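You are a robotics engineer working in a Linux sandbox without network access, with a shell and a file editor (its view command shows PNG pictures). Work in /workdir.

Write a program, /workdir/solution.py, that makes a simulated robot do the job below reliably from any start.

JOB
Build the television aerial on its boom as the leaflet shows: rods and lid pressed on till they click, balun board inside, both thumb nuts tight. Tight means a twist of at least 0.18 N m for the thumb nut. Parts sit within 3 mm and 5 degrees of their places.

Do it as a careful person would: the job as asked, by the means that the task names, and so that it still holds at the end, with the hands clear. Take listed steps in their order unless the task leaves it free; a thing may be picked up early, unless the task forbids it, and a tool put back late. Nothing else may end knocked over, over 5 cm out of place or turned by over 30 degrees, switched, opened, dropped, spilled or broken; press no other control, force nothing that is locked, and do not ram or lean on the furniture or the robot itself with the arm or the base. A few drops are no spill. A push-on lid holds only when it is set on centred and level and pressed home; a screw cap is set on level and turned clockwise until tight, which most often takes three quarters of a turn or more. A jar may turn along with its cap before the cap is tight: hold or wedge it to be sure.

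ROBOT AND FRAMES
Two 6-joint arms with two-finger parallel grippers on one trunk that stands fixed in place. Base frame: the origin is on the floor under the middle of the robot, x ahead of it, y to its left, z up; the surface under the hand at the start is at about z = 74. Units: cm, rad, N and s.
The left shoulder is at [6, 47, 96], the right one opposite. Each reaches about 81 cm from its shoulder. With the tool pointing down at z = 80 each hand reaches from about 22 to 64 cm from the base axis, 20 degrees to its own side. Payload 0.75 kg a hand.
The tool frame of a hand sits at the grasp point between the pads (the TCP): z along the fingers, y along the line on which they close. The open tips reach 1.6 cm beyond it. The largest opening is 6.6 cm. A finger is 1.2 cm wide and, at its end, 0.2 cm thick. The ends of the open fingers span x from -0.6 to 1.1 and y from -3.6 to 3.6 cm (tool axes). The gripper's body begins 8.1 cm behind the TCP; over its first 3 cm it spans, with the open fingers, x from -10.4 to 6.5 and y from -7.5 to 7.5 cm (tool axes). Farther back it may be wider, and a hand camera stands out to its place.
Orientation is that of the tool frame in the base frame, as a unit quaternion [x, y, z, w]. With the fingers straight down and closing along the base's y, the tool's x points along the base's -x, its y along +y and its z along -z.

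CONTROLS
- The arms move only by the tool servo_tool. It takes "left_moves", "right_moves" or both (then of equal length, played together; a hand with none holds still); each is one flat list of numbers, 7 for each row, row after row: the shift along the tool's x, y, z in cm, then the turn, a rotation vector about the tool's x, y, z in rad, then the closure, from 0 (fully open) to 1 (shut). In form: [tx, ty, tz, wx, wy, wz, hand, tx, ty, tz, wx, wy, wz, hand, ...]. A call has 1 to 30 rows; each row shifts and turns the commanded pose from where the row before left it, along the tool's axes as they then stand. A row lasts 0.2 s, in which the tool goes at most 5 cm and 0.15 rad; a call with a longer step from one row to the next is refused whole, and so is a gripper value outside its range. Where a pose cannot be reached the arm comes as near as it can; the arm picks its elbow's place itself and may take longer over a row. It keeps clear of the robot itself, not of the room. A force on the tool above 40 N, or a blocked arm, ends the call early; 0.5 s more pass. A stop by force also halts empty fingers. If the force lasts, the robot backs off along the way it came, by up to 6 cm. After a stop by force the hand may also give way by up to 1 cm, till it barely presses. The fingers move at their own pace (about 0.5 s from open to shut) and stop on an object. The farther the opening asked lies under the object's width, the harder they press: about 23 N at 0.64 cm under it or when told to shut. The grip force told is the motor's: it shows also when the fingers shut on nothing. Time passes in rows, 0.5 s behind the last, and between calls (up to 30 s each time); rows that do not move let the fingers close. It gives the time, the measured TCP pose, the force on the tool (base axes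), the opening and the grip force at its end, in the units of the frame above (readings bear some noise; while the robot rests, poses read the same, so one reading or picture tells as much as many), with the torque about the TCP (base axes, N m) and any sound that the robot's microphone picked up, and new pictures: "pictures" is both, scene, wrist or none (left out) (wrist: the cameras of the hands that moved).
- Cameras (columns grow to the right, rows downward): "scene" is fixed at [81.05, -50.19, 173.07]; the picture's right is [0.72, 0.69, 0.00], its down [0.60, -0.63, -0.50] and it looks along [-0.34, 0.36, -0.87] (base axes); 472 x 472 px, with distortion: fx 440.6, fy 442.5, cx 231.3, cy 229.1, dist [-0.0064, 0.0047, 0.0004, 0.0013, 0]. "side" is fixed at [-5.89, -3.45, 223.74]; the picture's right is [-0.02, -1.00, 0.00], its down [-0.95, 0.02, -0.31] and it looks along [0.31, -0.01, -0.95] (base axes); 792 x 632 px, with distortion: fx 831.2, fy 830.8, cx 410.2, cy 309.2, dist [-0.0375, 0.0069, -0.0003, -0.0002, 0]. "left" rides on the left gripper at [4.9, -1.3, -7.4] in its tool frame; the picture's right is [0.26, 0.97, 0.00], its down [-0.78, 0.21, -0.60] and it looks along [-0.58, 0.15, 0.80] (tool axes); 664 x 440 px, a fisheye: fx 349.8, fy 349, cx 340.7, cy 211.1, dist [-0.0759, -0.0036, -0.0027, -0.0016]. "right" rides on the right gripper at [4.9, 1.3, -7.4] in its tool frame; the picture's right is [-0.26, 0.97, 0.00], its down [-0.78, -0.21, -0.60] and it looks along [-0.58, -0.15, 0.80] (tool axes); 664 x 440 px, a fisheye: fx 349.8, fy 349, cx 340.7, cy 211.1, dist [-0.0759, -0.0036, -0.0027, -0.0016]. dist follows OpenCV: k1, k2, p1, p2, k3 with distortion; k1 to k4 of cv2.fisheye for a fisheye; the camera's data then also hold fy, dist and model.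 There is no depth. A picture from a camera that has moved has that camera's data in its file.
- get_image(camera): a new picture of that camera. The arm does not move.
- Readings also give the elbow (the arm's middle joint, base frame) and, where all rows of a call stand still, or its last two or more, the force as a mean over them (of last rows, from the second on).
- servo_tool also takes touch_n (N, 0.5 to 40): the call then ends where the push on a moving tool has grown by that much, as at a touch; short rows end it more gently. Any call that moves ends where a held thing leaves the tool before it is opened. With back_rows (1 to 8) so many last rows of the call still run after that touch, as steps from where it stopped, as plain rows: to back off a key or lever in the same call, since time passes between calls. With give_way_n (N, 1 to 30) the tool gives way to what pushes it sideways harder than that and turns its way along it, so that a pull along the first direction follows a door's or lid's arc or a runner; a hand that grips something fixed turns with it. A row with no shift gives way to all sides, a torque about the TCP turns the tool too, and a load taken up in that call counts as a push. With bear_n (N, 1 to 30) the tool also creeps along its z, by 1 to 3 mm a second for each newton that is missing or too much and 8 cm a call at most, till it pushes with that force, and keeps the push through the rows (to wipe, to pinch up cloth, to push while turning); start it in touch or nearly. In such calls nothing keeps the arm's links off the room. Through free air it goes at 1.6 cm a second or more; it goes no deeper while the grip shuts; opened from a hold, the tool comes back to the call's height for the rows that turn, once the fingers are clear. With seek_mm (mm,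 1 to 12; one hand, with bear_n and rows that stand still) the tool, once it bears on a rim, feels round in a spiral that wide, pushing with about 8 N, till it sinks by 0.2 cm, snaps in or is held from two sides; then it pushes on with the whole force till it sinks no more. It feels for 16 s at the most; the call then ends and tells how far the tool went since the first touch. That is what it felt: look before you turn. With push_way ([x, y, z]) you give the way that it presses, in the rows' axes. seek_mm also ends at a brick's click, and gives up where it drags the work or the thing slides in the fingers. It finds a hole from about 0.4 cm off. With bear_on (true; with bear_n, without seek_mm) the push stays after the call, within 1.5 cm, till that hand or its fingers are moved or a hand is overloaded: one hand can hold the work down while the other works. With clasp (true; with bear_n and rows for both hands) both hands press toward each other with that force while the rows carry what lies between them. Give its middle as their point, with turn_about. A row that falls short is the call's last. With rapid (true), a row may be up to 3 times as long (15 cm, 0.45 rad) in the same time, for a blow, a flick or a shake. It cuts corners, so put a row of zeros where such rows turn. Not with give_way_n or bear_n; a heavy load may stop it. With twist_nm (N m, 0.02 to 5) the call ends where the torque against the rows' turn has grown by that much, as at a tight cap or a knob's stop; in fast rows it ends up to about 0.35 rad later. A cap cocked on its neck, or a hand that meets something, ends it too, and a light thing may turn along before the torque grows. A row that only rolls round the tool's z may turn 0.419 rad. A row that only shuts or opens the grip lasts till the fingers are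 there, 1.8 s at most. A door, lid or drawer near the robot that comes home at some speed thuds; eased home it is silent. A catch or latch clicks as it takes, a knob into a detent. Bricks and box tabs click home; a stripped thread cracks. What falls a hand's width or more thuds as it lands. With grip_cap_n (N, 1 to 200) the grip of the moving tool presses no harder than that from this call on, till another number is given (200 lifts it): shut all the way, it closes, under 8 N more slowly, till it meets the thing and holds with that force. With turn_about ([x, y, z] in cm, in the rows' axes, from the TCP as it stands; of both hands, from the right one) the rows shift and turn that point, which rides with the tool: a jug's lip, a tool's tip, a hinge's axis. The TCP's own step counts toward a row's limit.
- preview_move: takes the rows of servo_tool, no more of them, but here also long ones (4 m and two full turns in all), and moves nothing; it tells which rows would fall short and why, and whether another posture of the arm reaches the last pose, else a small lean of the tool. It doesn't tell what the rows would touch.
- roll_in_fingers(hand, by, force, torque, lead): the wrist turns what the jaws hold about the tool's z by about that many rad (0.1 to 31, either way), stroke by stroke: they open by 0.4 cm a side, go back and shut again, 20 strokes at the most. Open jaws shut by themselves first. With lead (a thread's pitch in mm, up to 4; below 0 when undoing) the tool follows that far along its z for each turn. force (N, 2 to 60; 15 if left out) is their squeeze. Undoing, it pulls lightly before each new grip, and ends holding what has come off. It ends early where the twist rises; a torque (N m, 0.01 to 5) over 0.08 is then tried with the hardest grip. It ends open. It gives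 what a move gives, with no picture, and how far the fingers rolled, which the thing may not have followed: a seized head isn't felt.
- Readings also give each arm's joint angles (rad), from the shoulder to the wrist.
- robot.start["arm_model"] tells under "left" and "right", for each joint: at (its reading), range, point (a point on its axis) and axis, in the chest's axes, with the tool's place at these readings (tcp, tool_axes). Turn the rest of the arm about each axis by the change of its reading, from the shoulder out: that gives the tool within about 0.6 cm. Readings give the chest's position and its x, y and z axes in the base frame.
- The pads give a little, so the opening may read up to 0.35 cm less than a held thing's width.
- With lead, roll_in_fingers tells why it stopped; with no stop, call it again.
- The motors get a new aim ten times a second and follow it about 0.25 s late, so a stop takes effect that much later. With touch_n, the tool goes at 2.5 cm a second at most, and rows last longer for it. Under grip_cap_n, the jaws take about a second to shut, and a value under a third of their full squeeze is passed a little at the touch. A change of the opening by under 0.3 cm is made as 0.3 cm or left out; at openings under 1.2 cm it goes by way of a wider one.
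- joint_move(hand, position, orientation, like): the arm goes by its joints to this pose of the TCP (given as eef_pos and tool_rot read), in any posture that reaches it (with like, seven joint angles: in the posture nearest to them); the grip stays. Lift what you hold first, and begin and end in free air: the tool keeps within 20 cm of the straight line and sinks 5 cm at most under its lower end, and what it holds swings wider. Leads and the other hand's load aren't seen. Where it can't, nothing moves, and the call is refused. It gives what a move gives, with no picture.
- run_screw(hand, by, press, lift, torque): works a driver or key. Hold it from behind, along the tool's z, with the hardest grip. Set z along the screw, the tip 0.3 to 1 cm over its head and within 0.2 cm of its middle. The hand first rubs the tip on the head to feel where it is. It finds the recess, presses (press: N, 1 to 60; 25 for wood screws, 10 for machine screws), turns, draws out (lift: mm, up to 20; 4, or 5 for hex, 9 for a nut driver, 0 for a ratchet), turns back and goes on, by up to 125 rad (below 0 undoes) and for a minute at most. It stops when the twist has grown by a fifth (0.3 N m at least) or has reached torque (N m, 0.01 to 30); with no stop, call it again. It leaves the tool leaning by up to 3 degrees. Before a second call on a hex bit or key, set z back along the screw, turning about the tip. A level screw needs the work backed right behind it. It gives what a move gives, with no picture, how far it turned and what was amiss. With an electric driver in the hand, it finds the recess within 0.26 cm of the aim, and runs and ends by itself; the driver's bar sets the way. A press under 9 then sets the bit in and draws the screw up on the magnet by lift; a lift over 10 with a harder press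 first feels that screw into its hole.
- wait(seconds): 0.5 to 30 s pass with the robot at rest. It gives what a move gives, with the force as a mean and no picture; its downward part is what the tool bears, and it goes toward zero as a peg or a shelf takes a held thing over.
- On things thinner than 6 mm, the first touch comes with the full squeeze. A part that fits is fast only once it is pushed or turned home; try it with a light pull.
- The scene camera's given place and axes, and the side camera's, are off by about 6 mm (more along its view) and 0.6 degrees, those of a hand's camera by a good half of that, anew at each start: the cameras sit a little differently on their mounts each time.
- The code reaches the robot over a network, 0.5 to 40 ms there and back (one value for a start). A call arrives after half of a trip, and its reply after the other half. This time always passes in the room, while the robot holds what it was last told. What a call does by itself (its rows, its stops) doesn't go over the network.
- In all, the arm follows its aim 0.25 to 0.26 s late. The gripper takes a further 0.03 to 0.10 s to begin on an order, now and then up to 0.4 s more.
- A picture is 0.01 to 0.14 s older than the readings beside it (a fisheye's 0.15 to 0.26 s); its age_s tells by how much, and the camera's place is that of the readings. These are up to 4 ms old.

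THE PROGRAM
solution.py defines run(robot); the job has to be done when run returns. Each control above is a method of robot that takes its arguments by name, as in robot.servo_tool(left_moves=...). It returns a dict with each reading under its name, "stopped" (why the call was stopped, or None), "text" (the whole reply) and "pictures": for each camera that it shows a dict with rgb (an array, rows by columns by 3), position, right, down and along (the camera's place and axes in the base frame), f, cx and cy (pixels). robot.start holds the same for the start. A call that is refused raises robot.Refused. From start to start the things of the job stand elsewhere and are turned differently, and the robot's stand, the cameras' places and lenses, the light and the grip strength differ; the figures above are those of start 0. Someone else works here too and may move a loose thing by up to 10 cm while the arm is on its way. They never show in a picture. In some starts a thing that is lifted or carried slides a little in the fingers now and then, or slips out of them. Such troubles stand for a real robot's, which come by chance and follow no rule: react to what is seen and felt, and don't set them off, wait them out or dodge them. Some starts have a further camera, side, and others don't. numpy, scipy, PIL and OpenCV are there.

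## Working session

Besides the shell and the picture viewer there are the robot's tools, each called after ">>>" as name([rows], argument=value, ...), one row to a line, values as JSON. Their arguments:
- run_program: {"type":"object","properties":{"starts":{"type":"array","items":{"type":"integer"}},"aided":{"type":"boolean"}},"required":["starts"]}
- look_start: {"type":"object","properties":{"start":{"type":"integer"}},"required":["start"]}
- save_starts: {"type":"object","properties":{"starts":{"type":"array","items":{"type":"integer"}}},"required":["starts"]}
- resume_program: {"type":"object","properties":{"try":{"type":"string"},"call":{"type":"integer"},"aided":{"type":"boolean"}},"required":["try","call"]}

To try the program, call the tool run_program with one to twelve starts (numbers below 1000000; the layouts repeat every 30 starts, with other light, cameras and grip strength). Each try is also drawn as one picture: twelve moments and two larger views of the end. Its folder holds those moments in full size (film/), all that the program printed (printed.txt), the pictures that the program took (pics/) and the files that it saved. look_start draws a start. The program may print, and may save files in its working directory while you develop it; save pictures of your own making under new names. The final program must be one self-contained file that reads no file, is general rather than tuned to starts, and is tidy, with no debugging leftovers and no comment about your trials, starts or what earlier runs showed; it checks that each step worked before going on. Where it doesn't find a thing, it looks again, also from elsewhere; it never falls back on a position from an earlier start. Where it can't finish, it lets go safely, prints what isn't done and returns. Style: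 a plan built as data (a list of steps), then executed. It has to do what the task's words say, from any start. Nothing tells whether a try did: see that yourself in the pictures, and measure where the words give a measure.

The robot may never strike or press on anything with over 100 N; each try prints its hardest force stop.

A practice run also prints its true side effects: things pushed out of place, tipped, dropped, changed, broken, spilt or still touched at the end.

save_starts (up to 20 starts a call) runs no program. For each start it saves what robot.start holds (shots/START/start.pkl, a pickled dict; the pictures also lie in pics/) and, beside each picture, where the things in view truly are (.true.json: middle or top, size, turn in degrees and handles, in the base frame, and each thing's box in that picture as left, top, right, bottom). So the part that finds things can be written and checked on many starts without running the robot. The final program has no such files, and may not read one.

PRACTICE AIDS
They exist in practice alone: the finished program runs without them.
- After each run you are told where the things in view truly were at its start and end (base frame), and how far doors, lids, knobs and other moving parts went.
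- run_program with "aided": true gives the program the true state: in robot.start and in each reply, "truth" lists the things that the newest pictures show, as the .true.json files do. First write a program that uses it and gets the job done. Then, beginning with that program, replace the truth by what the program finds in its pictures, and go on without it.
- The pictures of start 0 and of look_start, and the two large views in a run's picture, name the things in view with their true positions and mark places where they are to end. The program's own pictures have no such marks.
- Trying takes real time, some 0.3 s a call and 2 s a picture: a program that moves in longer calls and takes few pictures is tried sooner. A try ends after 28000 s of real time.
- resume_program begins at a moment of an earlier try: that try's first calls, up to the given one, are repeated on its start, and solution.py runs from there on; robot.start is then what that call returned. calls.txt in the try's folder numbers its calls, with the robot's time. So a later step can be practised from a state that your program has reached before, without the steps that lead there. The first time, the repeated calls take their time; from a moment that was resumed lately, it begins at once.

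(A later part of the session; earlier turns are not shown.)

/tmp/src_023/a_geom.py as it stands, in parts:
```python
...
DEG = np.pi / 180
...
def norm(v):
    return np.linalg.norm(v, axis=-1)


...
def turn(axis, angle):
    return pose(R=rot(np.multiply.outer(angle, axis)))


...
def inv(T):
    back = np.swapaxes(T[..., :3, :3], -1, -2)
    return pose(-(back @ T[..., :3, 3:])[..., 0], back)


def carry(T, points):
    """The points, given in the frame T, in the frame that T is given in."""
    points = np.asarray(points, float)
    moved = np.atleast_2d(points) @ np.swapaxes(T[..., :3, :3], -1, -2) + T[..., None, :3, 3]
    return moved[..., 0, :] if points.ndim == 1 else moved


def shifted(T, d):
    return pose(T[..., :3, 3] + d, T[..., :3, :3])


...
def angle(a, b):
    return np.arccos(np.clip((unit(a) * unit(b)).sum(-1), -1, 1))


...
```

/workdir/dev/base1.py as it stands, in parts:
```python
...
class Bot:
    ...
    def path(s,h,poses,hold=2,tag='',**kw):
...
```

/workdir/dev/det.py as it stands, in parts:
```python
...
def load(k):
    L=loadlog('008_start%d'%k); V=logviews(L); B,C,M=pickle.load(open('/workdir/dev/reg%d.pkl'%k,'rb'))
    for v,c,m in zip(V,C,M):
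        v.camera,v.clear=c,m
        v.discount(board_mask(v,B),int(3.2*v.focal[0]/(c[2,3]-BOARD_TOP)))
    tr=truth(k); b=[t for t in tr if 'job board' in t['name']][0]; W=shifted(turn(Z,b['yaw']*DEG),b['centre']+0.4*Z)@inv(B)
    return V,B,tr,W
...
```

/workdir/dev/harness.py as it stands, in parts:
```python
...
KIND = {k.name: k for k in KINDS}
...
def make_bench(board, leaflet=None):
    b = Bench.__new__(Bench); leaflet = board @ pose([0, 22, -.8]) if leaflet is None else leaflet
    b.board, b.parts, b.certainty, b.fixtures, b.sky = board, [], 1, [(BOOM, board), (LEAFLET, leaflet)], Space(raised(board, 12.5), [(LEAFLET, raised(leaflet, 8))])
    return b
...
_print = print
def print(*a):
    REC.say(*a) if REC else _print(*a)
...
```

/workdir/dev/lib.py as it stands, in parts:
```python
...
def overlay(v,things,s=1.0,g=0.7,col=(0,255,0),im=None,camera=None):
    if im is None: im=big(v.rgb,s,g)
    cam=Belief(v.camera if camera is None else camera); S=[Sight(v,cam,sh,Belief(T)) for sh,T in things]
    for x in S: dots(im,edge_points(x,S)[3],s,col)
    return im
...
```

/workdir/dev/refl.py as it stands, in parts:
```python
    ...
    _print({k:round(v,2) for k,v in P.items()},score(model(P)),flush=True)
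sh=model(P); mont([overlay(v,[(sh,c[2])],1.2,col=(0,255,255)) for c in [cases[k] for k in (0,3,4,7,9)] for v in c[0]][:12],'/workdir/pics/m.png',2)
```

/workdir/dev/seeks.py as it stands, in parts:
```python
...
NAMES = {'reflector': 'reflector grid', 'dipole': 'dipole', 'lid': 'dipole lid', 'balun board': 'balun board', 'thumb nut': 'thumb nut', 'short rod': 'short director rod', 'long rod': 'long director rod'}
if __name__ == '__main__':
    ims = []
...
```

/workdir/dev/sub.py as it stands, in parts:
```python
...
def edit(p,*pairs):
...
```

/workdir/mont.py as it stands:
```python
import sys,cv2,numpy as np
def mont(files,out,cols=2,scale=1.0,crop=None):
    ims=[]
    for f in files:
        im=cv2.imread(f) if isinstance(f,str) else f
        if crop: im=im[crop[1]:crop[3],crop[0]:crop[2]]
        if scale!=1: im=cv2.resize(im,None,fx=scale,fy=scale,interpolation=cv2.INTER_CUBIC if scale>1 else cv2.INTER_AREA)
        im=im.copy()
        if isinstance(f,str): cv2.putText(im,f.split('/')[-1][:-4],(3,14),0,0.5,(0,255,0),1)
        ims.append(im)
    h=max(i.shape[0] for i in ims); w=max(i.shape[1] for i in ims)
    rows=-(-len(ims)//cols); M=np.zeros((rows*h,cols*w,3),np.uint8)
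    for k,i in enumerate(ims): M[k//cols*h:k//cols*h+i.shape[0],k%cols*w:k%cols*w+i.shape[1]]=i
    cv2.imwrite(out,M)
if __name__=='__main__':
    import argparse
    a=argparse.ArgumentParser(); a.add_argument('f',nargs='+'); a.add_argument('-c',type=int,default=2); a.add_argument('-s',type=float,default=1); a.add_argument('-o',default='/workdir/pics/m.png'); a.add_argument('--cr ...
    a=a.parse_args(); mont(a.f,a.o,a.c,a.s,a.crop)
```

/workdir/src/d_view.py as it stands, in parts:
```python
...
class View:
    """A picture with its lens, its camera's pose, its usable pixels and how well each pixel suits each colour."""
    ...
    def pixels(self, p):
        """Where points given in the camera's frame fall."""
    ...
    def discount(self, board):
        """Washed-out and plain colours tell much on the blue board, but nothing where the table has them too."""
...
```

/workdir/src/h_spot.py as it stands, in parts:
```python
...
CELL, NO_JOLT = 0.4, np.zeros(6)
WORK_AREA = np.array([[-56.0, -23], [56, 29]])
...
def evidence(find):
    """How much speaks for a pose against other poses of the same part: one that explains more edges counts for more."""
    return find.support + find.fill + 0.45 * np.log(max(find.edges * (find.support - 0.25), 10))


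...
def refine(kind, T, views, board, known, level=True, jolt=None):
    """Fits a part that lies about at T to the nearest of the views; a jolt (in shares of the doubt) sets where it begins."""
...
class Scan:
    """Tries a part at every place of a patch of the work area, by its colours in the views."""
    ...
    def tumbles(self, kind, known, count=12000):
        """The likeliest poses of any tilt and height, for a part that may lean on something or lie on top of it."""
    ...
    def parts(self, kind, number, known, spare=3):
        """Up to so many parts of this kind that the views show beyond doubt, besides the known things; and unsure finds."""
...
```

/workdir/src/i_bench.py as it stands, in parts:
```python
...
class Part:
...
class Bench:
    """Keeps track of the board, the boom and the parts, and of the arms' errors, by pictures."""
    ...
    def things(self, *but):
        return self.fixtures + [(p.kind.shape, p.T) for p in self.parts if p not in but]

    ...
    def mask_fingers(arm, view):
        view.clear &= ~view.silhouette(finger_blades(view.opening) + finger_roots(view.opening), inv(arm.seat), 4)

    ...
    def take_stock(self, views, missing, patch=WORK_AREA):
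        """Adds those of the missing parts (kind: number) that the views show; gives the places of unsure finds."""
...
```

```bash
cd /workdir && cat dev/harness.py dev/lib.py dev/sub.py dev/main.py dev/sum.sh; ls runs/029*/ | head -40; grep -h "DROP" runs/029*/trace.txt | wc -l
```

```text
# ---- development harness
import pickle, time, io, os, traceback
np.set_printoptions(suppress=True, linewidth=200, precision=2)
class Rec:
    """robot proxy that logs every call"""
    def __init__(s, robot):
        s._r = robot; s.start = robot.start; s.Refused = robot.Refused; s.log = [dict(call='start', args={}, r=robot.start, notes=[])]; s.offset = 0; s.states = {}; s.limit = 2600
    def __getattr__(s, name):
        f = getattr(s._r, name)
        def g(**kw):
            if s.log[-1]['r'].get('t', 0) > s.limit: raise SystemExit('time cap')
            t = time.time(); r = f(**kw); s.log.append(dict(call=name, args=kw, r=r, notes=[], real=time.time() - t)); return r
        return g
    @property
    def n(s): return s.offset + len(s.log) - 1
    def note(s, **kw): s.log[-1]['notes'].append(kw)
    def say(s, *a): s.note(say=' '.join(str(x) for x in a))
    def save(s):
        L = []
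        for e in s.log:
            r = dict(e['r']); 
            if r.get('pictures'): r['pictures'] = {k: dict(p, rgb=cv2.imencode('.png', p['rgb'])[1]) for k, p in r['pictures'].items()}
            L.append(dict(e, r=r))
        pickle.dump(L, open('log.pkl', 'wb')); pickle.dump(s.states, open('states.pkl', 'wb'))
        with open('trace.txt', 'w') as f:
            for i, e in enumerate(s.log):
                r = e['r']
                if r.get('stopped'): f.write('%d %.0f STOP %s\n' % (i + s.offset, r.get('t', 0), r['stopped']))
                for k in r:
                    if 'sound' in k or 'hear' in k: f.write('%d %.0f SOUND %s %s\n' % (i + s.offset, r.get('t', 0), k, r[k]))
                for n in e['notes']:
                    if 'say' in n: f.write('%d %.0f %s\n' % (i + s.offset, r.get('t', 0), n['say']))
REC = None
KIND = {k.name: k for k in KINDS}
def snapshot(b):
    return pickle.loads(pickle.dumps(dict(arms=[{k: v for k, v in a.__dict__.items() if k not in ('robot', 'reply')} for a in b.arms], board=b.bench.board, leaflet=b.bench.fixtures[1][1],
        parts=[dict(p.__dict__, kind=p.kind.name) for p in b.bench.parts], active=b.active and b.arms.index(b.active),
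        held=b.held and b.bench.parts.index(b.held), hold=b.hold, taken_at=b.taken_at)))
def make_bench(board, leaflet=None):
    b = Bench.__new__(Bench); leaflet = board @ pose([0, 22, -.8]) if leaflet is None else leaflet
    b.board, b.parts, b.certainty, b.fixtures, b.sky = board, [], 1, [(BOOM, board), (LEAFLET, leaflet)], Space(raised(board, 12.5), [(LEAFLET, raised(leaflet, 8))])
    return b
def restore(robot, s):
    b = Builder.__new__(Builder); b.robot, b.plan, b.shunned = robot, PLAN, []
    b.wanted = {kind: sum(len(step.seats) for step in PLAN if step.kind is kind) for kind in KINDS}
    b.arms = []
    for d in s['arms']:
        a = Arm.__new__(Arm); a.popped = False; a.__dict__.update(pickle.loads(pickle.dumps(d))); a.robot, a.reply = robot, getattr(robot, 'start', None); b.arms.append(a)
    b.bench = make_bench(s['board'], s.get('leaflet'))
    for d in s['parts']:
        p = Part(KIND[d['kind']], d['T']); p.__dict__.update(dict(d, kind=p.kind)); b.bench.parts.append(p)
    b.active = None if s['active'] is None else b.arms[s['active']]
    b.held = None if s['held'] is None else b.bench.parts[s['held']]; b.hold = s['hold']; b.taken_at = s.get('taken_at')
    return b
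def hook(cls, name, before=None, after=None):
    static = isinstance(cls.__dict__[name], staticmethod); f = getattr(cls, name)
    def g(*a, **kw):
        c = before(*a, **kw) if before and REC else None
        r = f(*a, **kw)
        if after and REC: after(r, c, *a, **kw)
        return r
    setattr(cls, name, staticmethod(g) if static else g)
def mm(d): return '[%s|%s]' % (' '.join('%.1f' % (10 * x) for x in d[:3]), ' '.join('%.1f' % (x / DEG) for x in d[3:]))
def lean(T): return int(angle(T[:3, 2], -Z) / DEG)
def keep(b, **kw): REC.states[REC.n] = dict(snapshot(b), **kw)
def _pick(b, part, hop): REC.say('PICK', part.kind.name, hop.arm.side, 'at', part.T[:2, 3].round(), 'lean', lean(part.T @ hop.grasp.T), lean(hop.target @ hop.grasp.T), 'w', hop.grasp.width, 'to', hop.target[:3, 3].round())
def _reg(r, c, bench, arm, view, others=(), seed=0):
    if others: REC.note(view=arm.side, camera=view.camera, things=[(p.kind.name, p.T) for p in bench.parts], board=bench.board, leaflet=bench.fixtures[1][1], seat=arm.seat, q=view.q); d = log6(inv(c) @ view.camera); (norm(d[:3]) > .3 or norm(d[3:]) > .6 * DEG) and REC.say('  reg', int(r), mm(d))
def _exact(r, c, bench, part, view):
    f = refine(part.kind, part.T, [view], bench.board, bench.things(part)); REC.note(part=(part.kind.name, part.T)); REC.say('  exact', r, mm(log6(inv(c) @ part.T)), 'sup %.2f fill %.2f n %d' % (f.support, f.fill, f.edges))
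def _hold(r, c, bench, arm, view, kind, hold):
    REC.note(hold=(kind.name, hold if r is None else r.T), hold0=hold); REC.say('  hold', None if r is None else mm(log6(inv(pose(FINGERTIP)) @ r.T @ inv(hold) @ pose(FINGERTIP))) + ' sup %.2f fill %.2f n %d' % (r.support, r.fill, r.edges), 'w', arm.width)
def _settle(r, c, arm, T, *a, **k): REC.note(settle=(REC.n - c, log6(inv(T) @ arm.tool)))
hook(Builder, 'pick', _pick); hook(Builder, 'advance', lambda b, step: keep(b, at='advance'))
hook(Builder, 'check_hold', lambda b, arm: keep(b, at='hold'))
hook(Bench, 'register', lambda bench, arm, view, *a, **k: arm.camera_at(view.q), _reg)
hook(Bench, 'place_exactly', lambda bench, part, view: part.T, _exact); hook(Bench, 'find_hold', None, _hold)
hook(Arm, 'settle', lambda *a, **k: REC.n, _settle)
hook(Bench, 'take_stock', None, lambda r, c, bench, *a, **k: REC.say('stock', len(bench.parts)))
hook(Bench, 'calibrate', None, lambda r, c, bench, arm, views: REC.say('calibrated', arm.side, int(r), len(views), arm.error[:3], arm.error[ZEROS] / DEG))
def _where(b, arm, seat): return mm(log6(inv(seat) @ arm.tool @ b.hold))
hook(Builder, 'pass_gate', lambda *a: REC.n, lambda r, c, b, arm, T, seat, gate: REC.say('gate' if r else 'CAUGHT', REC.n - c, _where(b, arm, seat), arm.force))
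hook(Builder, 'lean_on', None, lambda r, c, b, arm, seat, force: REC.say('press', force, _where(b, arm, seat), arm.reply[arm.side + '_mean force']))
hook(Bench, 'find_on_seat', None, lambda r, c, bench, part, view, seat: REC.say('FITTED', mm(log6(inv(seat) @ r.T)), np.round(r[1:], 2)))
hook(Space, 'sweep', None, lambda r, c, *a: REC.say('sweep', np.round(r, 1)))
hook(Builder, 'spin_down', None, lambda r, c, b, arm, begin, stroke, idle: REC.say('stroke stop', r, '%.0f' % (len(idle) * stroke), arm.twist.round(2)))
def _tight(r, c, b, arm, begin, stroke, idle):
    REC.say('twists', r, '%.2f' % idle, np.round([abs(np.dot(e['r'][arm.side + '_wrist_torque'], arm.read_pose(e['r'])[:3, 2])) - idle for e in REC.log[c:]][-8:], 2))
hook(Builder, 'tighten', lambda *a: len(REC.log), _tight)
_print = print
def print(*a):
    REC.say(*a) if REC else _print(*a)
def harness(robot, main, resume=None):
    global REC
    REC = Rec(robot)
    try:
        if resume:
            REC.offset = resume[1]; main(restore(REC, pickle.load(open('/workdir/runs/%s/states.pkl' % resume[0], 'rb'))[resume[1]]))
        else: main(REC)
    except BaseException: REC.say(traceback.format_exc()); _print(traceback.format_exc()[-600:])
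    finally: REC.save()
import sys,glob,json; sys.path.append('/workdir')
for _f in sorted(glob.glob(__import__('os').environ.get('SRC','/workdir/src')+'/*.py'))+['/workdir/dev/harness.py']: exec(compile(open(_f).read(),_f,'exec'))
from mont import mont
def loadlog(run):
    L=pickle.load(open((glob.glob('/workdir/runs/%s/log.pkl'%run) or glob.glob('/workdir/runs/%s*/log.pkl'%run))[0],'rb'))
    for e in L:
        for p in (e['r'].get('pictures') or {}).values():
            if p['rgb'].ndim<3: p['rgb']=cv2.imdecode(p['rgb'],1)
    return L
def loadstart(k): return pickle.load(open('/workdir/shots/%d/start.pkl'%k,'rb'))
def truth(k):
    T={}
    for c in('scene','side','left','right'):
        for t in json.load(open('/workdir/shots/%d/pics/000_%s.true.json'%(k%30,c)))['things']: T[json.dumps({a:b for a,b in t.items() if 'box' not in a},sort_keys=True)]=t
    return list(T.values())
def big(rgb,s=2,g=0.75): return cv2.resize((255*(rgb[:,:,::-1]/255.)**g).astype(np.uint8),None,fx=s,fy=s,interpolation=cv2.INTER_CUBIC)
def dots(im,uv,s,col=(0,255,0),r=6):
    for u in (np.asarray(uv)+0.5)*s-0.5:
        if np.abs(u).max()<5000: cv2.circle(im,(int(round(u[0]*8)),int(round(u[1]*8))),r,col,-1,cv2.LINE_AA,3)
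    return im
def commands(L):
    """per entry: side, q before, q after, command before, command after, rows"""
    K={s:Kinematics(L[0]['r'],s) for s in('left','right')}; C={s:K[s].read_pose(L[0]['r']) for s in K}; Q={s:K[s].inverse(C[s]) for s in K}; out=[]
    for i,e in enumerate(L):
        for s in K:
            c0=K[s].inverse(C[s]); n=0
            if e['call']=='joint_move' and e['args']['hand']==s: C[s]=pose(e['args']['position'],Rotation.from_quat(e['args']['orientation']).as_matrix()); n=-1
            elif s+'_moves' in e['args']:
                for r in np.reshape(e['args'][s+'_moves'],(-1,7)): C[s]=C[s]@exp6(r[:6]); n+=1
            if n:
                q=K[s].inverse(K[s].read_pose(e['r'])); out.append(dict(i=i,side=s,q0=Q[s],q=q,c0=c0,c=K[s].inverse(C[s]),n=n,F=e['r'][s+'_ft_force'],M=e['r'][s+'_wrist_torque'],K=K[s])); Q[s]=q
    return out
def logviews(L):
    out=[]
    for p,e in zip(L,L[1:]):
        for n in e['notes']:
            if 'view' in n:
                s=n['view']; v=View(e['r']['pictures'][s]); v.side=s; v.width=p['r'][s+'_width']; v.reply=p['r']; v.wild=n.get('wild'); out.append(v)
    return out
def overlay(v,things,s=1.0,g=0.7,col=(0,255,0),im=None,camera=None):
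    if im is None: im=big(v.rgb,s,g)
    cam=Belief(v.camera if camera is None else camera); S=[Sight(v,cam,sh,Belief(T)) for sh,T in things]
    for x in S: dots(im,edge_points(x,S)[3],s,col)
    return im
def shown(e,s=1.0,g=0.75,crop=None,things=True):
    """overlay of what the program believed in a logged picture"""
    N={}
    for n in e['notes']: N.update(n)
    side=N.get('view') or list(e['r']['pictures'])[0]; v=View(e['r']['pictures'][side]); im=big(v.rgb,s,g)
    if 'camera' in N and things:
        th=[(BOARD,N['board']),(BOOM,N['board'])]+[(KIND[k].shape,T) for k,T in N['things'] if not('hold' in N and norm(T[:3,3]-N['camera'][:3,3])<14 and k==N['hold'][0] and T[2,3]>76.3)]
        overlay(v,th,s,im=im,camera=N['camera'])
        if 'part' in N: overlay(v,[(KIND[N['part'][0]].shape,N['part'][1])],s,col=(0,255,255),im=im,camera=N['camera'])
        if 'hold' in N: overlay(v,[(KIND[N['hold'][0]].shape,N['hold'][1])],s,col=(255,0,255),im=im,camera=N['seat'])
    if crop: im=im[int(crop[1]*s):int(crop[3]*s),int(crop[0]*s):int(crop[2]*s)]
    return im
def sub(f,*pairs):
    f='/workdir/'+(f if '/' in f else 'src/'+f); s=open(f).read()
    for a,b in zip(pairs[::2],pairs[1::2]):
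        assert a in s,(f,a); s=s.replace(a,b)
    open(f,'w').write(s)
def between(f,a,b,new):
    f='/workdir/'+(f if '/' in f else 'src/'+f); s=open(f).read(); i=s.index(a); j=s.index(b,i) if b else len(s)
    open(f,'w').write(s[:i]+new+s[j:])

def edit(p,*pairs):
    p=__import__('glob').glob('/workdir/src/%s_*.py'%p)[0] if len(p)==1 else p
    s=open(p).read()
    for a,b in pairs:
        if isinstance(a,tuple):
            i=s.index(a[0]); j=s.index(a[1],i) if a[1] else len(s); s=s[:i]+b+s[j:]
        else:
            assert s.count(a)==1,(p,a,s.count(a)); s=s.replace(a,b)
    open(p,'w').write(s)
_run = run
def run(robot): harness(robot, _run)
for d in /workdir/runs/$1*; do echo "== $(basename $d) picks $(grep -c PICK $d/trace.txt) caught $(grep -c CAUGHT $d/trace.txt) press $(grep -c 'press [0-9]' $d/trace.txt)"; grep -v "PICK\|  hold \[\|  exact True\|  reg\|gate [0-9]\|CAUGHT\|press [0-9]\|FITTED\|SOUND heard snap\|calibrated\|sweep\|STOP.*twist\|stroke stop" $d/trace.txt | cut -c1-160 | awk '!/stock/ || NR>1' | head -${2:-14}; done
runs/029_start62/:
calls.txt
film
film.png
log.pkl
pics
printed.txt
solution.py
states.pkl
trace.txt

runs/029_start65/:
calls.txt
film
film.png
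log.pkl
pics
printed.txt
solution.py
states.pkl
trace.txt

runs/029_start87/:
calls.txt
film
film.png
log.pkl
pics
printed.txt
solution.py
states.pkl
trace.txt

runs/029_start88/:
calls.txt
film
film.png
log.pkl
pics
printed.txt
40
```

```bash
cd /workdir && export OMP_NUM_THREADS=1 && cat > dev/dropcases.py <<'EOF'
# extracts the deliberate drops of runs/029 into dev/cases.pkl
exec(open('/workdir/dev/lib.py').read())
def notes(e):
    N = {}
    for n in e['notes']: N.update(n)
    return N
NAMES = {'reflector': 'reflector grid', 'dipole': 'dipole', 'lid': 'dipole lid', 'balun board': 'balun board', 'thumb nut': 'thumb nut', 'short rod': 'short director rod', 'long rod': 'long director rod'}
cases = []
for d in sorted(glob.glob('/workdir/runs/029*')):
    L = pickle.load(open(d + '/log.pkl', 'rb')); last = None
    for i, e in enumerate(L):
        for n in e['notes']:
            if n.get('say', '').startswith('DROP'): last = i, float(n['say'].split()[-1])
        if 'dropped' not in notes(e): continue
        js = [j for j in range(last[0], i + 1) if 'camera' in notes(L[j])][-2:]
        views = []
        for j in js:
            N = notes(L[j]); views.append(dict(p=L[j]['r']['pictures'][N['view']], camera=N['camera'], seat=N['seat'], opening=L[j]['r'][N['view'] + '_width'], truth=L[j]['r'].get('truth')))
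        kind = notes(e)['dropped']
        tr = {json.dumps(t['centre']): t for v in views for t in v['truth'] or [] if t['name'] == NAMES[kind]}
        known = [carry(T, KIND[k].shape.centre) for k, T in N['things'] if k == kind]
        tr = [t for t in tr.values() if not any(norm(np.array(t['centre']) - c) < 1.2 for c in known)]
        cases.append(dict(run=d.split('/')[-1], i=i, x=last[1], kind=kind, views=views, board=N['board'], leaflet=N['leaflet'], things=N['things'], truth=tr))
        _print(len(cases) - 1, d.split('/')[-1], i, kind, len(views), len(N['things']), [(t['centre'], t.get('tilt'), t.get('foot_top_z')) for t in tr])
pickle.dump(cases, open('/workdir/dev/cases.pkl', 'wb'))
_print(cases[0]['truth'])
EOF
python3 dev/dropcases.py
```

```text
0 029_start62 262 long rod 2 13 [([62.2, 21.1, 75.7], 90, [74.8, 76.6]), ([40.2, 3.7, 75.7], 90, [74.8, 76.6])]
1 029_start62 279 dipole 2 13 [([47.7, 23.5, 86.7], 26, [80.5, 92.9])]
2 029_start62 298 reflector 2 12 [([56.7, -6.2, 82.2], 161, [73.5, 90.9])]
3 029_start62 314 balun board 2 12 [([46.4, 14.1, 86.5], 0, [85.4, 87.6])]
4 029_start62 327 long rod 2 11 [([50.8, 1.4, 79.8], 68, [73.7, 85.9]), ([56.6, 18.8, 75.7], 90, [74.8, 76.6])]
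5 029_start62 346 thumb nut 2 11 [([38.2, -15.5, 76.1], 90, [74.2, 77.9])]
6 029_start62 360 lid 2 11 [([42.3, 16.8, 86.9], 120, [83.0, 90.8])]
7 029_start65 319 thumb nut 2 13 [([43.1, -4.5, 77.2], 90, [75.6, 78.7])]
8 029_start65 335 thumb nut 2 13 [([45.5, -31.3, 76.1], 90, [74.2, 77.9])]
9 029_start65 354 long rod 2 13 [([50.1, -11.6, 84.8], 44, [83.1, 86.6])]
10 029_start65 371 dipole 2 13 [([42.5, 17.5, 86.4], 8, [84.0, 88.8])]
11 029_start65 383 lid 2 12 [([41.3, 12.4, 77.0], 155, [74.8, 79.2])]
12 029_start65 397 balun board 2 12 [([45.1, 6.3, 86.5], 0, [85.4, 87.6])]
13 029_start87 179 short rod 2 13 [([30.3, -11.0, 76.3], 180, [74.8, 77.9])]
14 029_start87 194 thumb nut 2 13 [([35.4, -11.7, 76.1], 90, [74.5, 77.6])]
15 029_start87 207 long rod 2 13 [([52.1, -17.7, 76.3], 180, [74.8, 77.9])]
16 029_start87 227 long rod 2 13 [([49.5, 15.9, 84.7], 9, [83.0, 86.3])]
17 029_start87 243 long rod 2 12 [([49.5, 15.9, 84.7], 9, [83.0, 86.3]), ([43.5, -3.9, 80.7], 57, [73.7, 87.7])]
18 029_start87 258 lid 2 11 [([39.0, 5.4, 76.7], 170, [74.8, 78.6])]
19 029_start87 272 long rod 2 11 [([49.5, 15.9, 84.7], 9, [83.0, 86.3]), ([37.5, -15.5, 75.7], 90, [74.8, 76.6]), ([42.8, -3.8, 80.3], 51, [73.5, 87.1])]
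20 029_start87 287 thumb nut 2 11 [([66.5, -13.8, 75.3], 90, [73.4, 77.1])]
21 029_start87 303 balun board 2 10 [([59.7, 14.3, 75.9], 0, [74.8, 77.0])]
22 029_start87 317 dipole 2 10 [([40.1, 10.5, 80.3], 32, [72.8, 87.9])]
23 029_start88 176 short rod 2 13 [([46.0, 14.2, 83.9], 0, [82.3, 85.4]), ([46.0, 28.0, 83.9], 0, [82.3, 85.4]), ([46.0, 18.8, 83.9], 0, [82.3, 85.4]), ([40.2, -11.6, 76.3], 74, [74.1, 78.4])]
24 029_start88 190 dipole 2 13 [([41.8, 5.9, 81.1], 35, [73.2, 89.1])]
25 029_start88 205 lid 2 12 [([55.5, 17.5, 76.1], 180, [74.8, 77.4])]
26 029_start88 222 thumb nut 2 12 [([32.5, -37.1, 76.1], 90, [74.5, 77.6]), ([57.3, -2.6, 76.1], 90, [74.5, 77.6])]
27 029_start88 237 reflector 2 12 [([54.6, -33.7, 77.9], 129, [70.4, 85.3])]
28 029_start88 267 balun board 2 12 [([40.4, 21.0, 75.9], 180, [74.8, 77.0])]
29 029_start88 286 long rod 2 12 [([49.3, 21.0, 80.8], 59, [73.7, 88.0]), ([57.1, 4.4, 75.7], 90, [74.8, 76.6]), ([60.1, -20.9, 75.7], 90, [74.8, 76.6]), ([54.5, -38.1, 76.7], 16, [73.1, 80.2])]
30 029_start88 303 thumb nut 2 11 [([53.9, -17.7, 76.1], 90, [74.5, 77.6]), ([57.3, -2.6, 76.1], 90, [74.5, 77.6])]
31 029_start89 244 lid 2 13 [([36.0, 10.0, 77.3], 90, [74.8, 79.8])]
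32 029_start89 259 thumb nut 2 13 [([38.7, -3.0, 76.1], 90, [74.5, 77.6]), ([55.2, -47.1, 75.3], 90, [73.4, 77.1])]
33 029_start89 272 thumb nut 2 12 [([38.7, -3.0, 76.1], 90, [74.5, 77.6]), ([44.3, 1.8, 77.2], 90, [75.6, 78.7])]
34 029_start89 288 dipole 2 12 [([62.5, 30.5, 76.2], 180, [74.8, 77.6])]
35 029_start89 299 balun board 2 12 [([38.3, 2.3, 76.1], 111, [74.1, 78.1])]
36 029_start89 313 reflector 2 12 [([39.1, -25.3, 78.4], 93, [69.5, 87.3])]
37 029_start89 329 long rod 2 11 [([49.0, -18.0, 80.4], 70, [73.8, 87.1])]
38 029_start89 343 long rod 2 10 [([49.0, 21.3, 82.0], 106, [74.5, 89.5]), ([49.0, -18.0, 80.4], 70, [73.8, 87.1])]
39 029_start89 360 long rod 2 9 [([49.0, 21.3, 82.0], 106, [74.5, 89.5]), ([49.0, -18.0, 80.4], 68, [73.8, 87.1]), ([50.2, -6.5, 81.6], 89, [74.6, 88.7])]
[{'name': 'long director rod', 'centre': [62.2, 21.1, 75.7], 'size': [1.8, 14.8, 3.1], 'yaw': -178.0, 'tilt': 90, 'foot_top_z': [74.8, 76.6]}, {'name': 'long director rod', 'centre': [40.2, 3.7, 75.7], 'size': [1.8, 14.8, 3.1], 'yaw': -7.0, 'tilt': 90, 'foot_top_z': [74.8, 76.6]}]
```

```bash
cd /workdir && export OMP_NUM_THREADS=1 && cat > dev/bdrop.py <<'EOF'
# bdrop.py [k ...] : benchmark of finding dropped parts
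exec(open('/workdir/dev/lib.py').read())
CASES = pickle.load(open('/workdir/dev/cases.pkl', 'rb'))
def setup(c):
    views = []
    for d in c['views']:
        p = dict(d['p']); p['rgb'] = cv2.imdecode(p['rgb'], 1); v = View(p); v.camera = d['camera']; v.opening = d['opening']
        class A: seat = d['seat']
        Bench.mask_fingers(A, v); v.discount(c['board']); views.append(v)
    bench = make_bench(c['board'], c['leaflet']); bench.parts = [Part(KIND[k], T) for k, T in c['things']]
    return bench, views, KIND[c['kind']], np.clip(np.array([c['x'], 0]) + [[-20], [20]], *WORK_AREA)
def judge(c, kind, T):
    m = carry(T, kind.shape.centre); t = min(c['truth'], key=lambda t: norm(t['centre'] - m))
    return norm(t['centre'] - m), angle(T[:3, 2], Z) / DEG - t['tilt'], t
def crop(v, kind, T, at, label, R=110):
    im = overlay(v, [(kind.shape, T)] if T is not None else [], 1.0, col=(0, 255, 255))
    u = v.pixels(carry(inv(v.camera), np.array(at, float))[None])[0].astype(int)
    im = np.pad(im, ((400, 400), (400, 400), (0, 0))); u = np.clip(u + 400, R, np.array(im.shape[1::-1]) - R)
    im = im[u[1] - R:u[1] + R, u[0] - R:u[0] + R].copy(); cv2.putText(im, label, (3, 14), 0, .45, (255, 255, 255), 1); return im
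if __name__ == '__main__':
    ims = []
    for k in [int(a) for a in sys.argv[1:]] or range(len(CASES)):
        c = CASES[k]; bench, views, kind, patch = setup(c); n = len(bench.parts); known = bench.things(); t0 = time.time()
        hints = bench.take_stock(views, {kind: 1}, patch); t0 = time.time() - t0
        if len(bench.parts) > n:
            T = bench.parts[-1].T; far, tilt, t = judge(c, kind, T); f = refine(kind, T, views, bench.board, known, level=False, jolt=NO_JOLT)
            _print(k, kind.name, '%.0fs' % t0, 'ok ' if far < .6 and (abs(tilt) < 12) else 'BAD', 'far %.1f tilt %.0f' % (far, tilt), np.round(f[1:], 2), 'true', t['centre'], t['tilt'], flush=True)
        else:
            T = None; t = c['truth'][-1]; _print(k, kind.name, '%.0fs' % t0, 'NONE', len(hints), 'true', [(t['centre'], t['tilt']) for t in c['truth']], flush=True)
        ims += [crop(v, kind, T, t['centre'], str(k)) for v in views]
    mont(ims[:48], '/workdir/pics/m.png', 8)
EOF
(python3 dev/bdrop.py $(seq 0 19) > /tmp/b0.txt & python3 dev/bdrop.py $(seq 20 39) > /tmp/b1.txt; wait); cat /tmp/b0.txt /tmp/b1.txt
```

```text
0 long rod 1s BAD far 1.1 tilt 0 [  0.87 169.25   0.89] true [40.2, 3.7, 75.7] 90
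1 dipole 5s NONE 2 true [([47.7, 23.5, 86.7], 26)]
2 reflector 5s BAD far 2.2 tilt 1 [  0.84 478.28   0.95] true [56.7, -6.2, 82.2] 161
3 balun board 2s NONE 2 true [([46.4, 14.1, 86.5], 0)]
4 long rod 2s BAD far 15.6 tilt 11 [ 0.61 30.31  0.92] true [50.8, 1.4, 79.8] 68
5 thumb nut 0s BAD far 1.1 tilt -1 [ 0.88 71.24  0.92] true [38.2, -15.5, 76.1] 90
6 lid 3s NONE 2 true [([42.3, 16.8, 86.9], 120)]
7 thumb nut 1s BAD far 1.1 tilt -2 [ 0.89 68.99  0.95] true [43.1, -4.5, 77.2] 90
8 thumb nut 0s BAD far 1.0 tilt -0 [ 0.82 43.86  0.87] true [45.5, -31.3, 76.1] 90
9 long rod 2s BAD far 10.5 tilt -44 [ 0.47 58.15  0.98] true [50.1, -11.6, 84.8] 44
10 dipole 5s NONE 2 true [([42.5, 17.5, 86.4], 8)]
11 lid 3s BAD far 1.1 tilt 1 [  0.79 135.98   0.75] true [41.3, 12.4, 77.0] 155
12 balun board 2s BAD far 19.2 tilt 113 [ 0.43 15.87  0.76] true [45.1, 6.3, 86.5] 0
13 short rod 1s BAD far 0.7 tilt -4 [ 0.7  31.25  0.82] true [30.3, -11.0, 76.3] 180
14 thumb nut 0s BAD far 0.6 tilt 1 [ 0.79 64.69  0.96] true [35.4, -11.7, 76.1] 90
15 long rod 2s BAD far 0.8 tilt -1 [  0.81 162.07   0.97] true [52.1, -17.7, 76.3] 180
16 long rod 1s NONE 2 true [([49.5, 15.9, 84.7], 9)]
17 long rod 1s NONE 1 true [([49.5, 15.9, 84.7], 9), ([43.5, -3.9, 80.7], 57)]
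18 lid 2s BAD far 0.6 tilt -159 [ 0.9  74.56  0.92] true [39.0, 5.4, 76.7] 170
19 long rod 1s BAD far 0.7 tilt 0 [  0.78 130.45   0.94] true [37.5, -15.5, 75.7] 90
20 thumb nut 0s NONE 0 true [([66.5, -13.8, 75.3], 90)]
21 balun board 1s BAD far 0.8 tilt 0 [ 0.85 27.7   0.78] true [59.7, 14.3, 75.9] 0
22 dipole 5s NONE 2 true [([40.1, 10.5, 80.3], 32)]
23 short rod 1s BAD far 1.8 tilt 1 [  0.77 103.25   0.92] true [40.2, -11.6, 76.3] 74
24 dipole 5s NONE 2 true [([41.8, 5.9, 81.1], 35)]
25 lid 3s BAD far 1.8 tilt -179 [ 0.91 78.97  0.94] true [55.5, 17.5, 76.1] 180
26 thumb nut 0s BAD far 1.8 tilt -0 [ 0.69 55.16  0.93] true [57.3, -2.6, 76.1] 90
27 reflector 4s BAD far 1.5 tilt -1 [  0.75 581.51   0.93] true [54.6, -33.7, 77.9] 129
28 balun board 2s BAD far 1.9 tilt -0 [ 0.99 91.42  0.99] true [40.4, 21.0, 75.9] 180
29 long rod 2s NONE 2 true [([49.3, 21.0, 80.8], 59), ([57.1, 4.4, 75.7], 90), ([60.1, -20.9, 75.7], 90), ([54.5, -38.1, 76.7], 16)]
30 thumb nut 0s BAD far 1.8 tilt -0 [ 0.8 63.7  0.9] true [53.9, -17.7, 76.1] 90
31 lid 3s BAD far 1.0 tilt 0 [  0.95 127.59   0.92] true [36.0, 10.0, 77.3] 90
32 thumb nut 0s NONE 0 true [([38.7, -3.0, 76.1], 90), ([55.2, -47.1, 75.3], 90)]
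33 thumb nut 0s BAD far 1.1 tilt -0 [ 0.8  68.03  0.93] true [38.7, -3.0, 76.1] 90
34 dipole 3s BAD far 1.1 tilt -1 [  0.88 235.     0.94] true [62.5, 30.5, 76.2] 180
35 balun board 1s BAD far 1.1 tilt -1 [ 0.65 92.99  0.92] true [38.3, 2.3, 76.1] 111
36 reflector 5s NONE 2 true [([39.1, -25.3, 78.4], 93)]
37 long rod 1s NONE 2 true [([49.0, -18.0, 80.4], 70)]
38 long rod 2s NONE 2 true [([49.0, 21.3, 82.0], 106), ([49.0, -18.0, 80.4], 70)]
39 long rod 1s BAD far 5.6 tilt 22 [  0.45 101.38   0.8 ] true [49.0, -18.0, 80.4] 68
```

```bash
cd /workdir && export OMP_NUM_THREADS=1 && python3 - <<'EOF'
import pickle
C=pickle.load(open('dev/cases.pkl','rb'))
for v in C[3]['views'][:1]:
    for t in v['truth']: print({k:t[k] for k in t if k!='box'})
print(C[3]['board'])
EOF
cat dev/vshold.py | head -20; sed -n 1,40p dev/replay.py
```

```text
{'name': 'dipole', 'centre': [47.6, 23.4, 86.7], 'size': [8.2, 22.6, 2.8], 'yaw': -80.0, 'tilt': 25, 'foot_top_z': [80.6, 92.8]}
{'name': 'balun board', 'centre': [46.4, 14.1, 86.5], 'size': [3.5, 4.3, 2.2], 'yaw': -56.0, 'tilt': 0, 'foot_top_z': [85.4, 87.6]}
{'name': 'reflector grid', 'centre': [56.7, -6.2, 82.2], 'size': [6.7, 24.0, 10.9], 'yaw': 41.0, 'tilt': 161, 'foot_top_z': [73.5, 90.9]}
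{'name': 'short director rod', 'centre': [46.0, 14.2, 83.9], 'size': [1.8, 12.5, 3.1], 'yaw': 90.0, 'tilt': 0, 'foot_top_z': [82.3, 85.4]}
{'name': 'short director rod', 'centre': [46.0, 28.0, 83.9], 'size': [1.8, 12.5, 3.1], 'yaw': 90.0, 'tilt': 0, 'foot_top_z': [82.3, 85.4]}
{'name': 'short director rod', 'centre': [46.0, 23.4, 83.9], 'size': [1.8, 12.5, 3.1], 'yaw': 90.0, 'tilt': 0, 'foot_top_z': [82.3, 85.4]}
{'name': 'short director rod', 'centre': [46.0, 18.8, 83.9], 'size': [1.8, 12.5, 3.1], 'yaw': 90.0, 'tilt': 0, 'foot_top_z': [82.3, 85.4]}
{'name': 'long director rod', 'centre': [62.2, 21.1, 75.7], 'size': [1.8, 14.8, 3.1], 'yaw': -178.0, 'tilt': 90, 'foot_top_z': [74.8, 76.6]}
{'name': 'long director rod', 'centre': [56.6, 18.8, 75.7], 'size': [1.8, 14.8, 3.1], 'yaw': -9.0, 'tilt': 90, 'foot_top_z': [74.8, 76.6]}
{'name': 'long director rod', 'centre': [40.2, 3.7, 75.7], 'size': [1.8, 14.8, 3.1], 'yaw': -3.0, 'tilt': 90, 'foot_top_z': [74.8, 76.6]}
{'name': 'long director rod', 'centre': [46.0, -4.2, 83.9], 'size': [1.8, 14.8, 3.1], 'yaw': -90.0, 'tilt': 0, 'foot_top_z': [82.3, 85.4]}
{'name': 'dipole lid', 'centre': [43.8, 48.2, 76.0], 'size': [5.0, 5.8, 2.6], 'yaw': -161.0, 'tilt': 12, 'foot_top_z': [74.0, 78.0]}
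{'name': 'thumb nut', 'centre': [29.2, -24.6, 76.1], 'size': [2.6, 2.6, 3.4], 'yaw': 75.0, 'tilt': 90, 'foot_top_z': [74.5, 77.6]}
{'name': 'thumb nut', 'centre': [27.2, -36.0, 75.3], 'size': [2.6, 2.6, 3.4], 'yaw': -92.0, 'tilt': 90, 'foot_top_z': [73.4, 77.1]}
{'name': 'aerial boom', 'centre': [46.0, 2.5, 80.0], 'size': [55.2, 8.0, 10.5], 'yaw': -90.0, 'tilt': 0, 'foot_top_z': [74.8, 85.3]}
{'name': 'blue job board', 'centre': [46.0, 2.5, 74.4], 'size': [90.0, 34.0, 0.8], 'yaw': -90.0, 'tilt': 0, 'foot_top_z': [74.0, 74.8]}
[[ 2.22044605e-16  1.00000000e+00  0.00000000e+00  4.70000000e+01]
 [-1.00000000e+00  2.22044605e-16  0.00000000e+00  2.00000000e+00]
 [ 0.00000000e+00  0.00000000e+00  1.00000000e+00  7.48000000e+01]
 [ 0.00000000e+00  0.00000000e+00  0.00000000e+00  1.00000000e+00]]
# vshold.py RUN... : close looks redone with the present code, against where the part then sat in the fingers
__name__='x'; exec(open('/workdir/dev/replay.py').read())
E0,E1=[],[]
for run in sys.argv[1:]:
    last=None
    for i,N,v,arm,bench,said in cases(run):
        if 'part' in N:
            kind=KIND[N['part'][0]]; part=min(bench.loose(kind),key=lambda p:gap(p.T,N['part'][1])[0]); T0=part.T; ok=bench.place_exactly(part,v); last=(i,kind,N['part'][1],part.T)
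            c=kind.shape.centre; d=carry(part.T,c)-carry(N['part'][1],c)
            if norm(d)>.25 or ok!=('True' in said): _print(run,i,kind.name,ok,'moved',d,'from prior',carry(part.T,c)-carry(T0,c),flush=True)
        elif 'hold0' in N and last and 'None' not in said:
            _,kind,A,B=last; last=None; tool=A@inv(N['hold0']); H=N['hold'][1]; g=carry(inv(H),FINGERTIP-.4*Z)
            E0.append((carry(inv(tool)@A,g)-carry(H,g))[::2]); E1.append((carry(inv(tool)@kind.twin(B,A),g)-carry(H,g))[::2])
for E in E0,E1: E=np.array(E); _print(len(E),'mean',E.mean(0),'median abs %.3f'%np.median(norm(E)),'90%% %.3f'%np.quantile(norm(E),.9),'over .3:',(norm(E)>.3).sum())
# replay.py [hold|exact] RUN... : redo logged in-hand and lying fits with the present code
exec(open('/workdir/dev/lib.py').read())
def notes(e):
    N = {}
    for n in e['notes']: N.update(n)
    return N
def cases(run):
    L = loadlog(run); last = {}; board = None
    for i, e in enumerate(L):
        N = notes(e); P = e['r'].get('pictures') or {}
        if 'camera' in N: last[N['view']] = N
        if not ('hold0' in N or 'part' in N or 'far' in N): continue
        s = list(P)[0]; v = View(P[s]); v.opening = e['r'][s + '_width']
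        class R: start = L[0]['r']
        arm = Arm(R, s); arm.take(e['r']); v.q = arm.q; arm.error[SEAT] = log6(inv(arm.mount) @ last[s]['seat'])
        bench = make_bench(last[s]['board'], last[s].get('leaflet')); bench.parts = [Part(KIND[k], T) for k, T in last[s]['things']]
        v.camera = N['camera'] if 'camera' in N else v.camera
        if 'hold0' not in N: Bench.mask_fingers(arm, v)
        v.discount(bench.board); arm.camera_at = lambda q, c=v.camera: c
        yield i, N, v, arm, bench, ' '.join(n['say'] for n in e['notes'] if 'say' in n)
if __name__ == '__main__':
    ims = []
    for run in sys.argv[2:]:
        n = 0; t = time.time()
        for i, N, v, arm, bench, said in cases(run):
            if 'hold0' in N and sys.argv[1] == 'hold':
                kind = KIND[N['hold'][0]]; f = bench.find_hold(arm, v, kind, N['hold0']); n += 1
                d = None if f is None else log6(inv(pose(FINGERTIP)) @ f.T @ inv(N['hold'][1]) @ pose(FINGERTIP))
                if f is None or 'None' in said or norm(d[:3]) > .05 or norm(d[3:]) > 1.2 * DEG or merit(f) < 1.4:
                    print(run, i, kind.name, 'None' if f is None else mm(d) + ' sup %.2f fill %.2f' % (f.support, f.fill), '| was', said[-50:])
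                    im = overlay(v, [(kind.shape, N['hold0'] if f is None else f.T)], 1, camera=arm.seat, col=(255, 0, 255))[:330, 100:580].copy(); cv2.putText(im, '%s %d' % (run, i), (5, 20), 0, .5, (255, 255, 255), 2); ims.append(im)
            if 'part' in N and sys.argv[1] == 'exact':
                kind = KIND[N['part'][0]]; part = min(bench.loose(kind), key=lambda p: gap(p.T, N['part'][1])[0]); ok = bench.place_exactly(part, v); n += 1
                d = log6(inv(N['part'][1]) @ part.T); f = refine(kind, part.T, [v], bench.board, bench.things(part))
                if not ok or 'False' in said or norm(d[:3]) > .1 or norm(d[3:]) > 2 * DEG and kind is not NUT or merit(f) < 1.35:
                    print(run, i, kind.name, ok, mm(d), 'sup %.2f fill %.2f' % (f.support, f.fill), '| was', said[-70:])
                    im = overlay(v, [(kind.shape, part.T)], 1, col=(0, 255, 255))[:330, 100:580].copy(); cv2.putText(im, '%s %d' % (run, i), (5, 20), 0, .5, (255, 255, 255), 2); ims.append(im)
        print(run, n, 'cases %.0f s' % (time.time() - t))
    if ims: mont(ims[:16], '/workdir/pics/m.png', 4)
```

```bash
cd /workdir && export OMP_NUM_THREADS=1 && python3 - <<'EOF'
import sys; sys.path.append('dev')
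from sub import edit
edit('dev/bdrop.py',
 ("    m = carry(T, kind.shape.centre); t = min", "    T = c['fix'] @ T; m = carry(T, kind.shape.centre); t = min"),
 ("def setup(c):\n", """def setup(c):
    tb = next(t for v in c['views'] for t in v['truth'] if t['name'] == 'blue job board')
    c['fix'] = shifted(turn(Z, tb['yaw'] * DEG), np.array(tb['centre']) + .4 * Z) @ inv(c['board'])
"""),
 ("crop(v, kind, T, t['centre'], str(k))", "crop(v, kind, T, carry(inv(c['fix']), np.array(t['centre'])), str(k))"))
EOF
cat > /tmp/g.py <<'EOF'
__name__='x'; exec(open('/workdir/dev/bdrop.py').read())
ims=[]
for k in map(int,sys.argv[1:]):
    c=CASES[k]; bench,views,kind,patch=setup(c); known=bench.things(); scan=Scan(views,bench.board,patch)
    t0=time.time(); P=scan.tumbles(kind,known); t1=time.time()-t0
    def attempt(T,**o): return refine(kind,T,views,bench.board,known,level=False,**o)
    F=[attempt(attempt(T).T,jolt=NO_JOLT) for T in P[:12]]; t2=time.time()-t0
    _print(k,kind.name,'%.1f %.1f s'%(t1,t2),[(t['centre'],t['tilt']) for t in c['truth']])
    for f in sorted(F,key=evidence)[::-1][:3]:
        far,tilt,t=judge(c,kind,f.T); _print('     far %.1f tilt %.0f'%(far,tilt),np.round(f[1:],2),'%.2f'%evidence(f))
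    f=max(F,key=evidence); t=judge(c,kind,f.T)[2]
    ims+=[crop(v,kind,f.T,carry(inv(c['fix']),np.array(t['centre'])),str(k)) for v in views]
mont(ims,'/workdir/pics/m.png',8)
EOF
python3 /tmp/g.py 1 2 3 4 6 9 10 12 16 17 22 24 36 37 38 39
```

```text
1 dipole 0.9 2.7 s [([47.7, 23.5, 86.7], 26)]
     far 0.6 tilt 128 [  0.5  757.08   0.91] 3.78
     far 0.6 tilt -8 [  0.43 758.07   0.86] 3.51
     far 2.1 tilt 81 [  0.17 498.06   0.87] 2.08
2 reflector 0.7 1.8 s [([56.7, -6.2, 82.2], 161)]
     far 0.7 tilt -140 [  0.58 483.95   0.87] 3.75
     far 1.1 tilt -7 [  0.34 453.46   0.74] 2.78
     far 1.2 tilt -27 [  0.33 406.63   0.65] 2.55
3 balun board 0.6 1.2 s [([46.4, 14.1, 86.5], 0)]
     far 9.8 tilt 124 [  0.29 144.93   0.61] 1.94
     far 10.4 tilt 55 [  0.31 149.53   0.57] 1.91
     far 9.9 tilt 59 [  0.27 139.07   0.55] 1.86
4 long rod 0.6 1.2 s [([50.8, 1.4, 79.8], 68), ([56.6, 18.8, 75.7], 90)]
     far 0.2 tilt -0 [  0.75 164.06   0.88] 3.61
     far 0.2 tilt 2 [  0.69 159.67   0.86] 3.46
     far 0.4 tilt -17 [  0.41 159.82   0.84] 2.71
6 lid 0.7 1.6 s [([42.3, 16.8, 86.9], 120)]
     far 0.1 tilt 1 [  0.74 323.02   0.99] 4.01
     far 0.1 tilt 1 [  0.74 323.02   0.99] 4.01
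     far 0.1 tilt 1 [  0.74 323.02   0.99] 4.00
9 long rod 0.6 1.4 s [([50.1, -11.6, 84.8], 44)]
     far 0.1 tilt -1 [  0.83 215.13   0.99] 3.99
     far 0.6 tilt -17 [  0.45 220.85   0.93] 3.10
     far 0.5 tilt -4 [  0.44 226.09   0.94] 3.08
10 dipole 0.7 2.3 s [([42.5, 17.5, 86.4], 8)]
     far 0.8 tilt 24 [  0.32 705.09   0.66] 2.75
     far 2.6 tilt 82 [  0.21 301.08   0.9 ] 2.14
     far 3.2 tilt 70 [  0.2  511.79   0.83] 2.07
12 balun board 0.6 1.1 s [([45.1, 6.3, 86.5], 0)]
     far 9.3 tilt 77 [  0.23 110.97   0.71] 1.98
     far 9.6 tilt 80 [ 0.26 92.31  0.67] 1.97
     far 10.8 tilt 74 [  0.24 109.88   0.62] 1.89
16 long rod 0.6 1.3 s [([49.5, 15.9, 84.7], 9)]
     far 0.2 tilt -0 [  0.81 228.26   0.85] 3.83
     far 0.2 tilt -0 [  0.8  228.28   0.84] 3.83
     far 0.1 tilt -1 [  0.79 233.94   0.85] 3.82
17 long rod 0.6 0.9 s [([49.5, 15.9, 84.7], 9), ([43.5, -3.9, 80.7], 57)]
     far 21.3 tilt -1 [ 0.29 40.42  0.73] 2.06
     far 2.5 tilt 19 [  0.14 164.6    0.83] 2.01
     far 16.3 tilt 8 [ 0.23 50.41  0.63] 1.89
22 dipole 0.7 2.3 s [([40.1, 10.5, 80.3], 32)]
     far 7.1 tilt 57 [  0.31 285.57   0.91] 2.49
     far 7.6 tilt 59 [  0.26 347.67   0.92] 2.21
     far 5.4 tilt 63 [  0.16 436.56   0.88] 2.07
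24 dipole 1.0 2.7 s [([41.8, 5.9, 81.1], 35)]
     far 1.5 tilt 100 [  0.21 617.17   0.86] 2.11
     far 2.8 tilt 23 [  0.14 645.17   0.89] 2.07
     far 4.1 tilt 21 [  0.16 665.39   0.87] 2.07
36 reflector 0.7 1.8 s [([39.1, -25.3, 78.4], 93)]
     far 4.4 tilt -1 [  0.62 762.57   0.88] 4.03
     far 6.2 tilt -58 [  0.2  516.23   0.61] 1.85
     far 4.8 tilt 44 [  0.16 567.69   0.64] 1.84
37 long rod 0.6 1.2 s [([49.0, -18.0, 80.4], 70)]
     far 0.2 tilt -1 [  0.8  183.46   0.95] 3.83
     far 0.2 tilt -1 [  0.8  183.18   0.92] 3.80
     far 0.2 tilt -1 [  0.8  183.42   0.92] 3.79
38 long rod 0.6 1.3 s [([49.0, 21.3, 82.0], 106), ([49.0, -18.0, 80.4], 70)]
     far 0.1 tilt 0 [  0.81 131.58   0.77] 3.52
     far 0.3 tilt -42 [  0.55 137.72   0.74] 2.97
     far 0.8 tilt -25 [  0.48 125.07   0.67] 2.67
39 long rod 0.7 1.2 s [([49.0, 21.3, 82.0], 106), ([49.0, -18.0, 80.4], 68), ([50.2, -6.5, 81.6], 89)]
     far 0.0 tilt 1 [  0.83 171.5    0.93] 3.82
     far 0.0 tilt 1 [  0.82 170.89   0.93] 3.81
     far 0.0 tilt 1 [  0.82 171.51   0.92] 3.80
```

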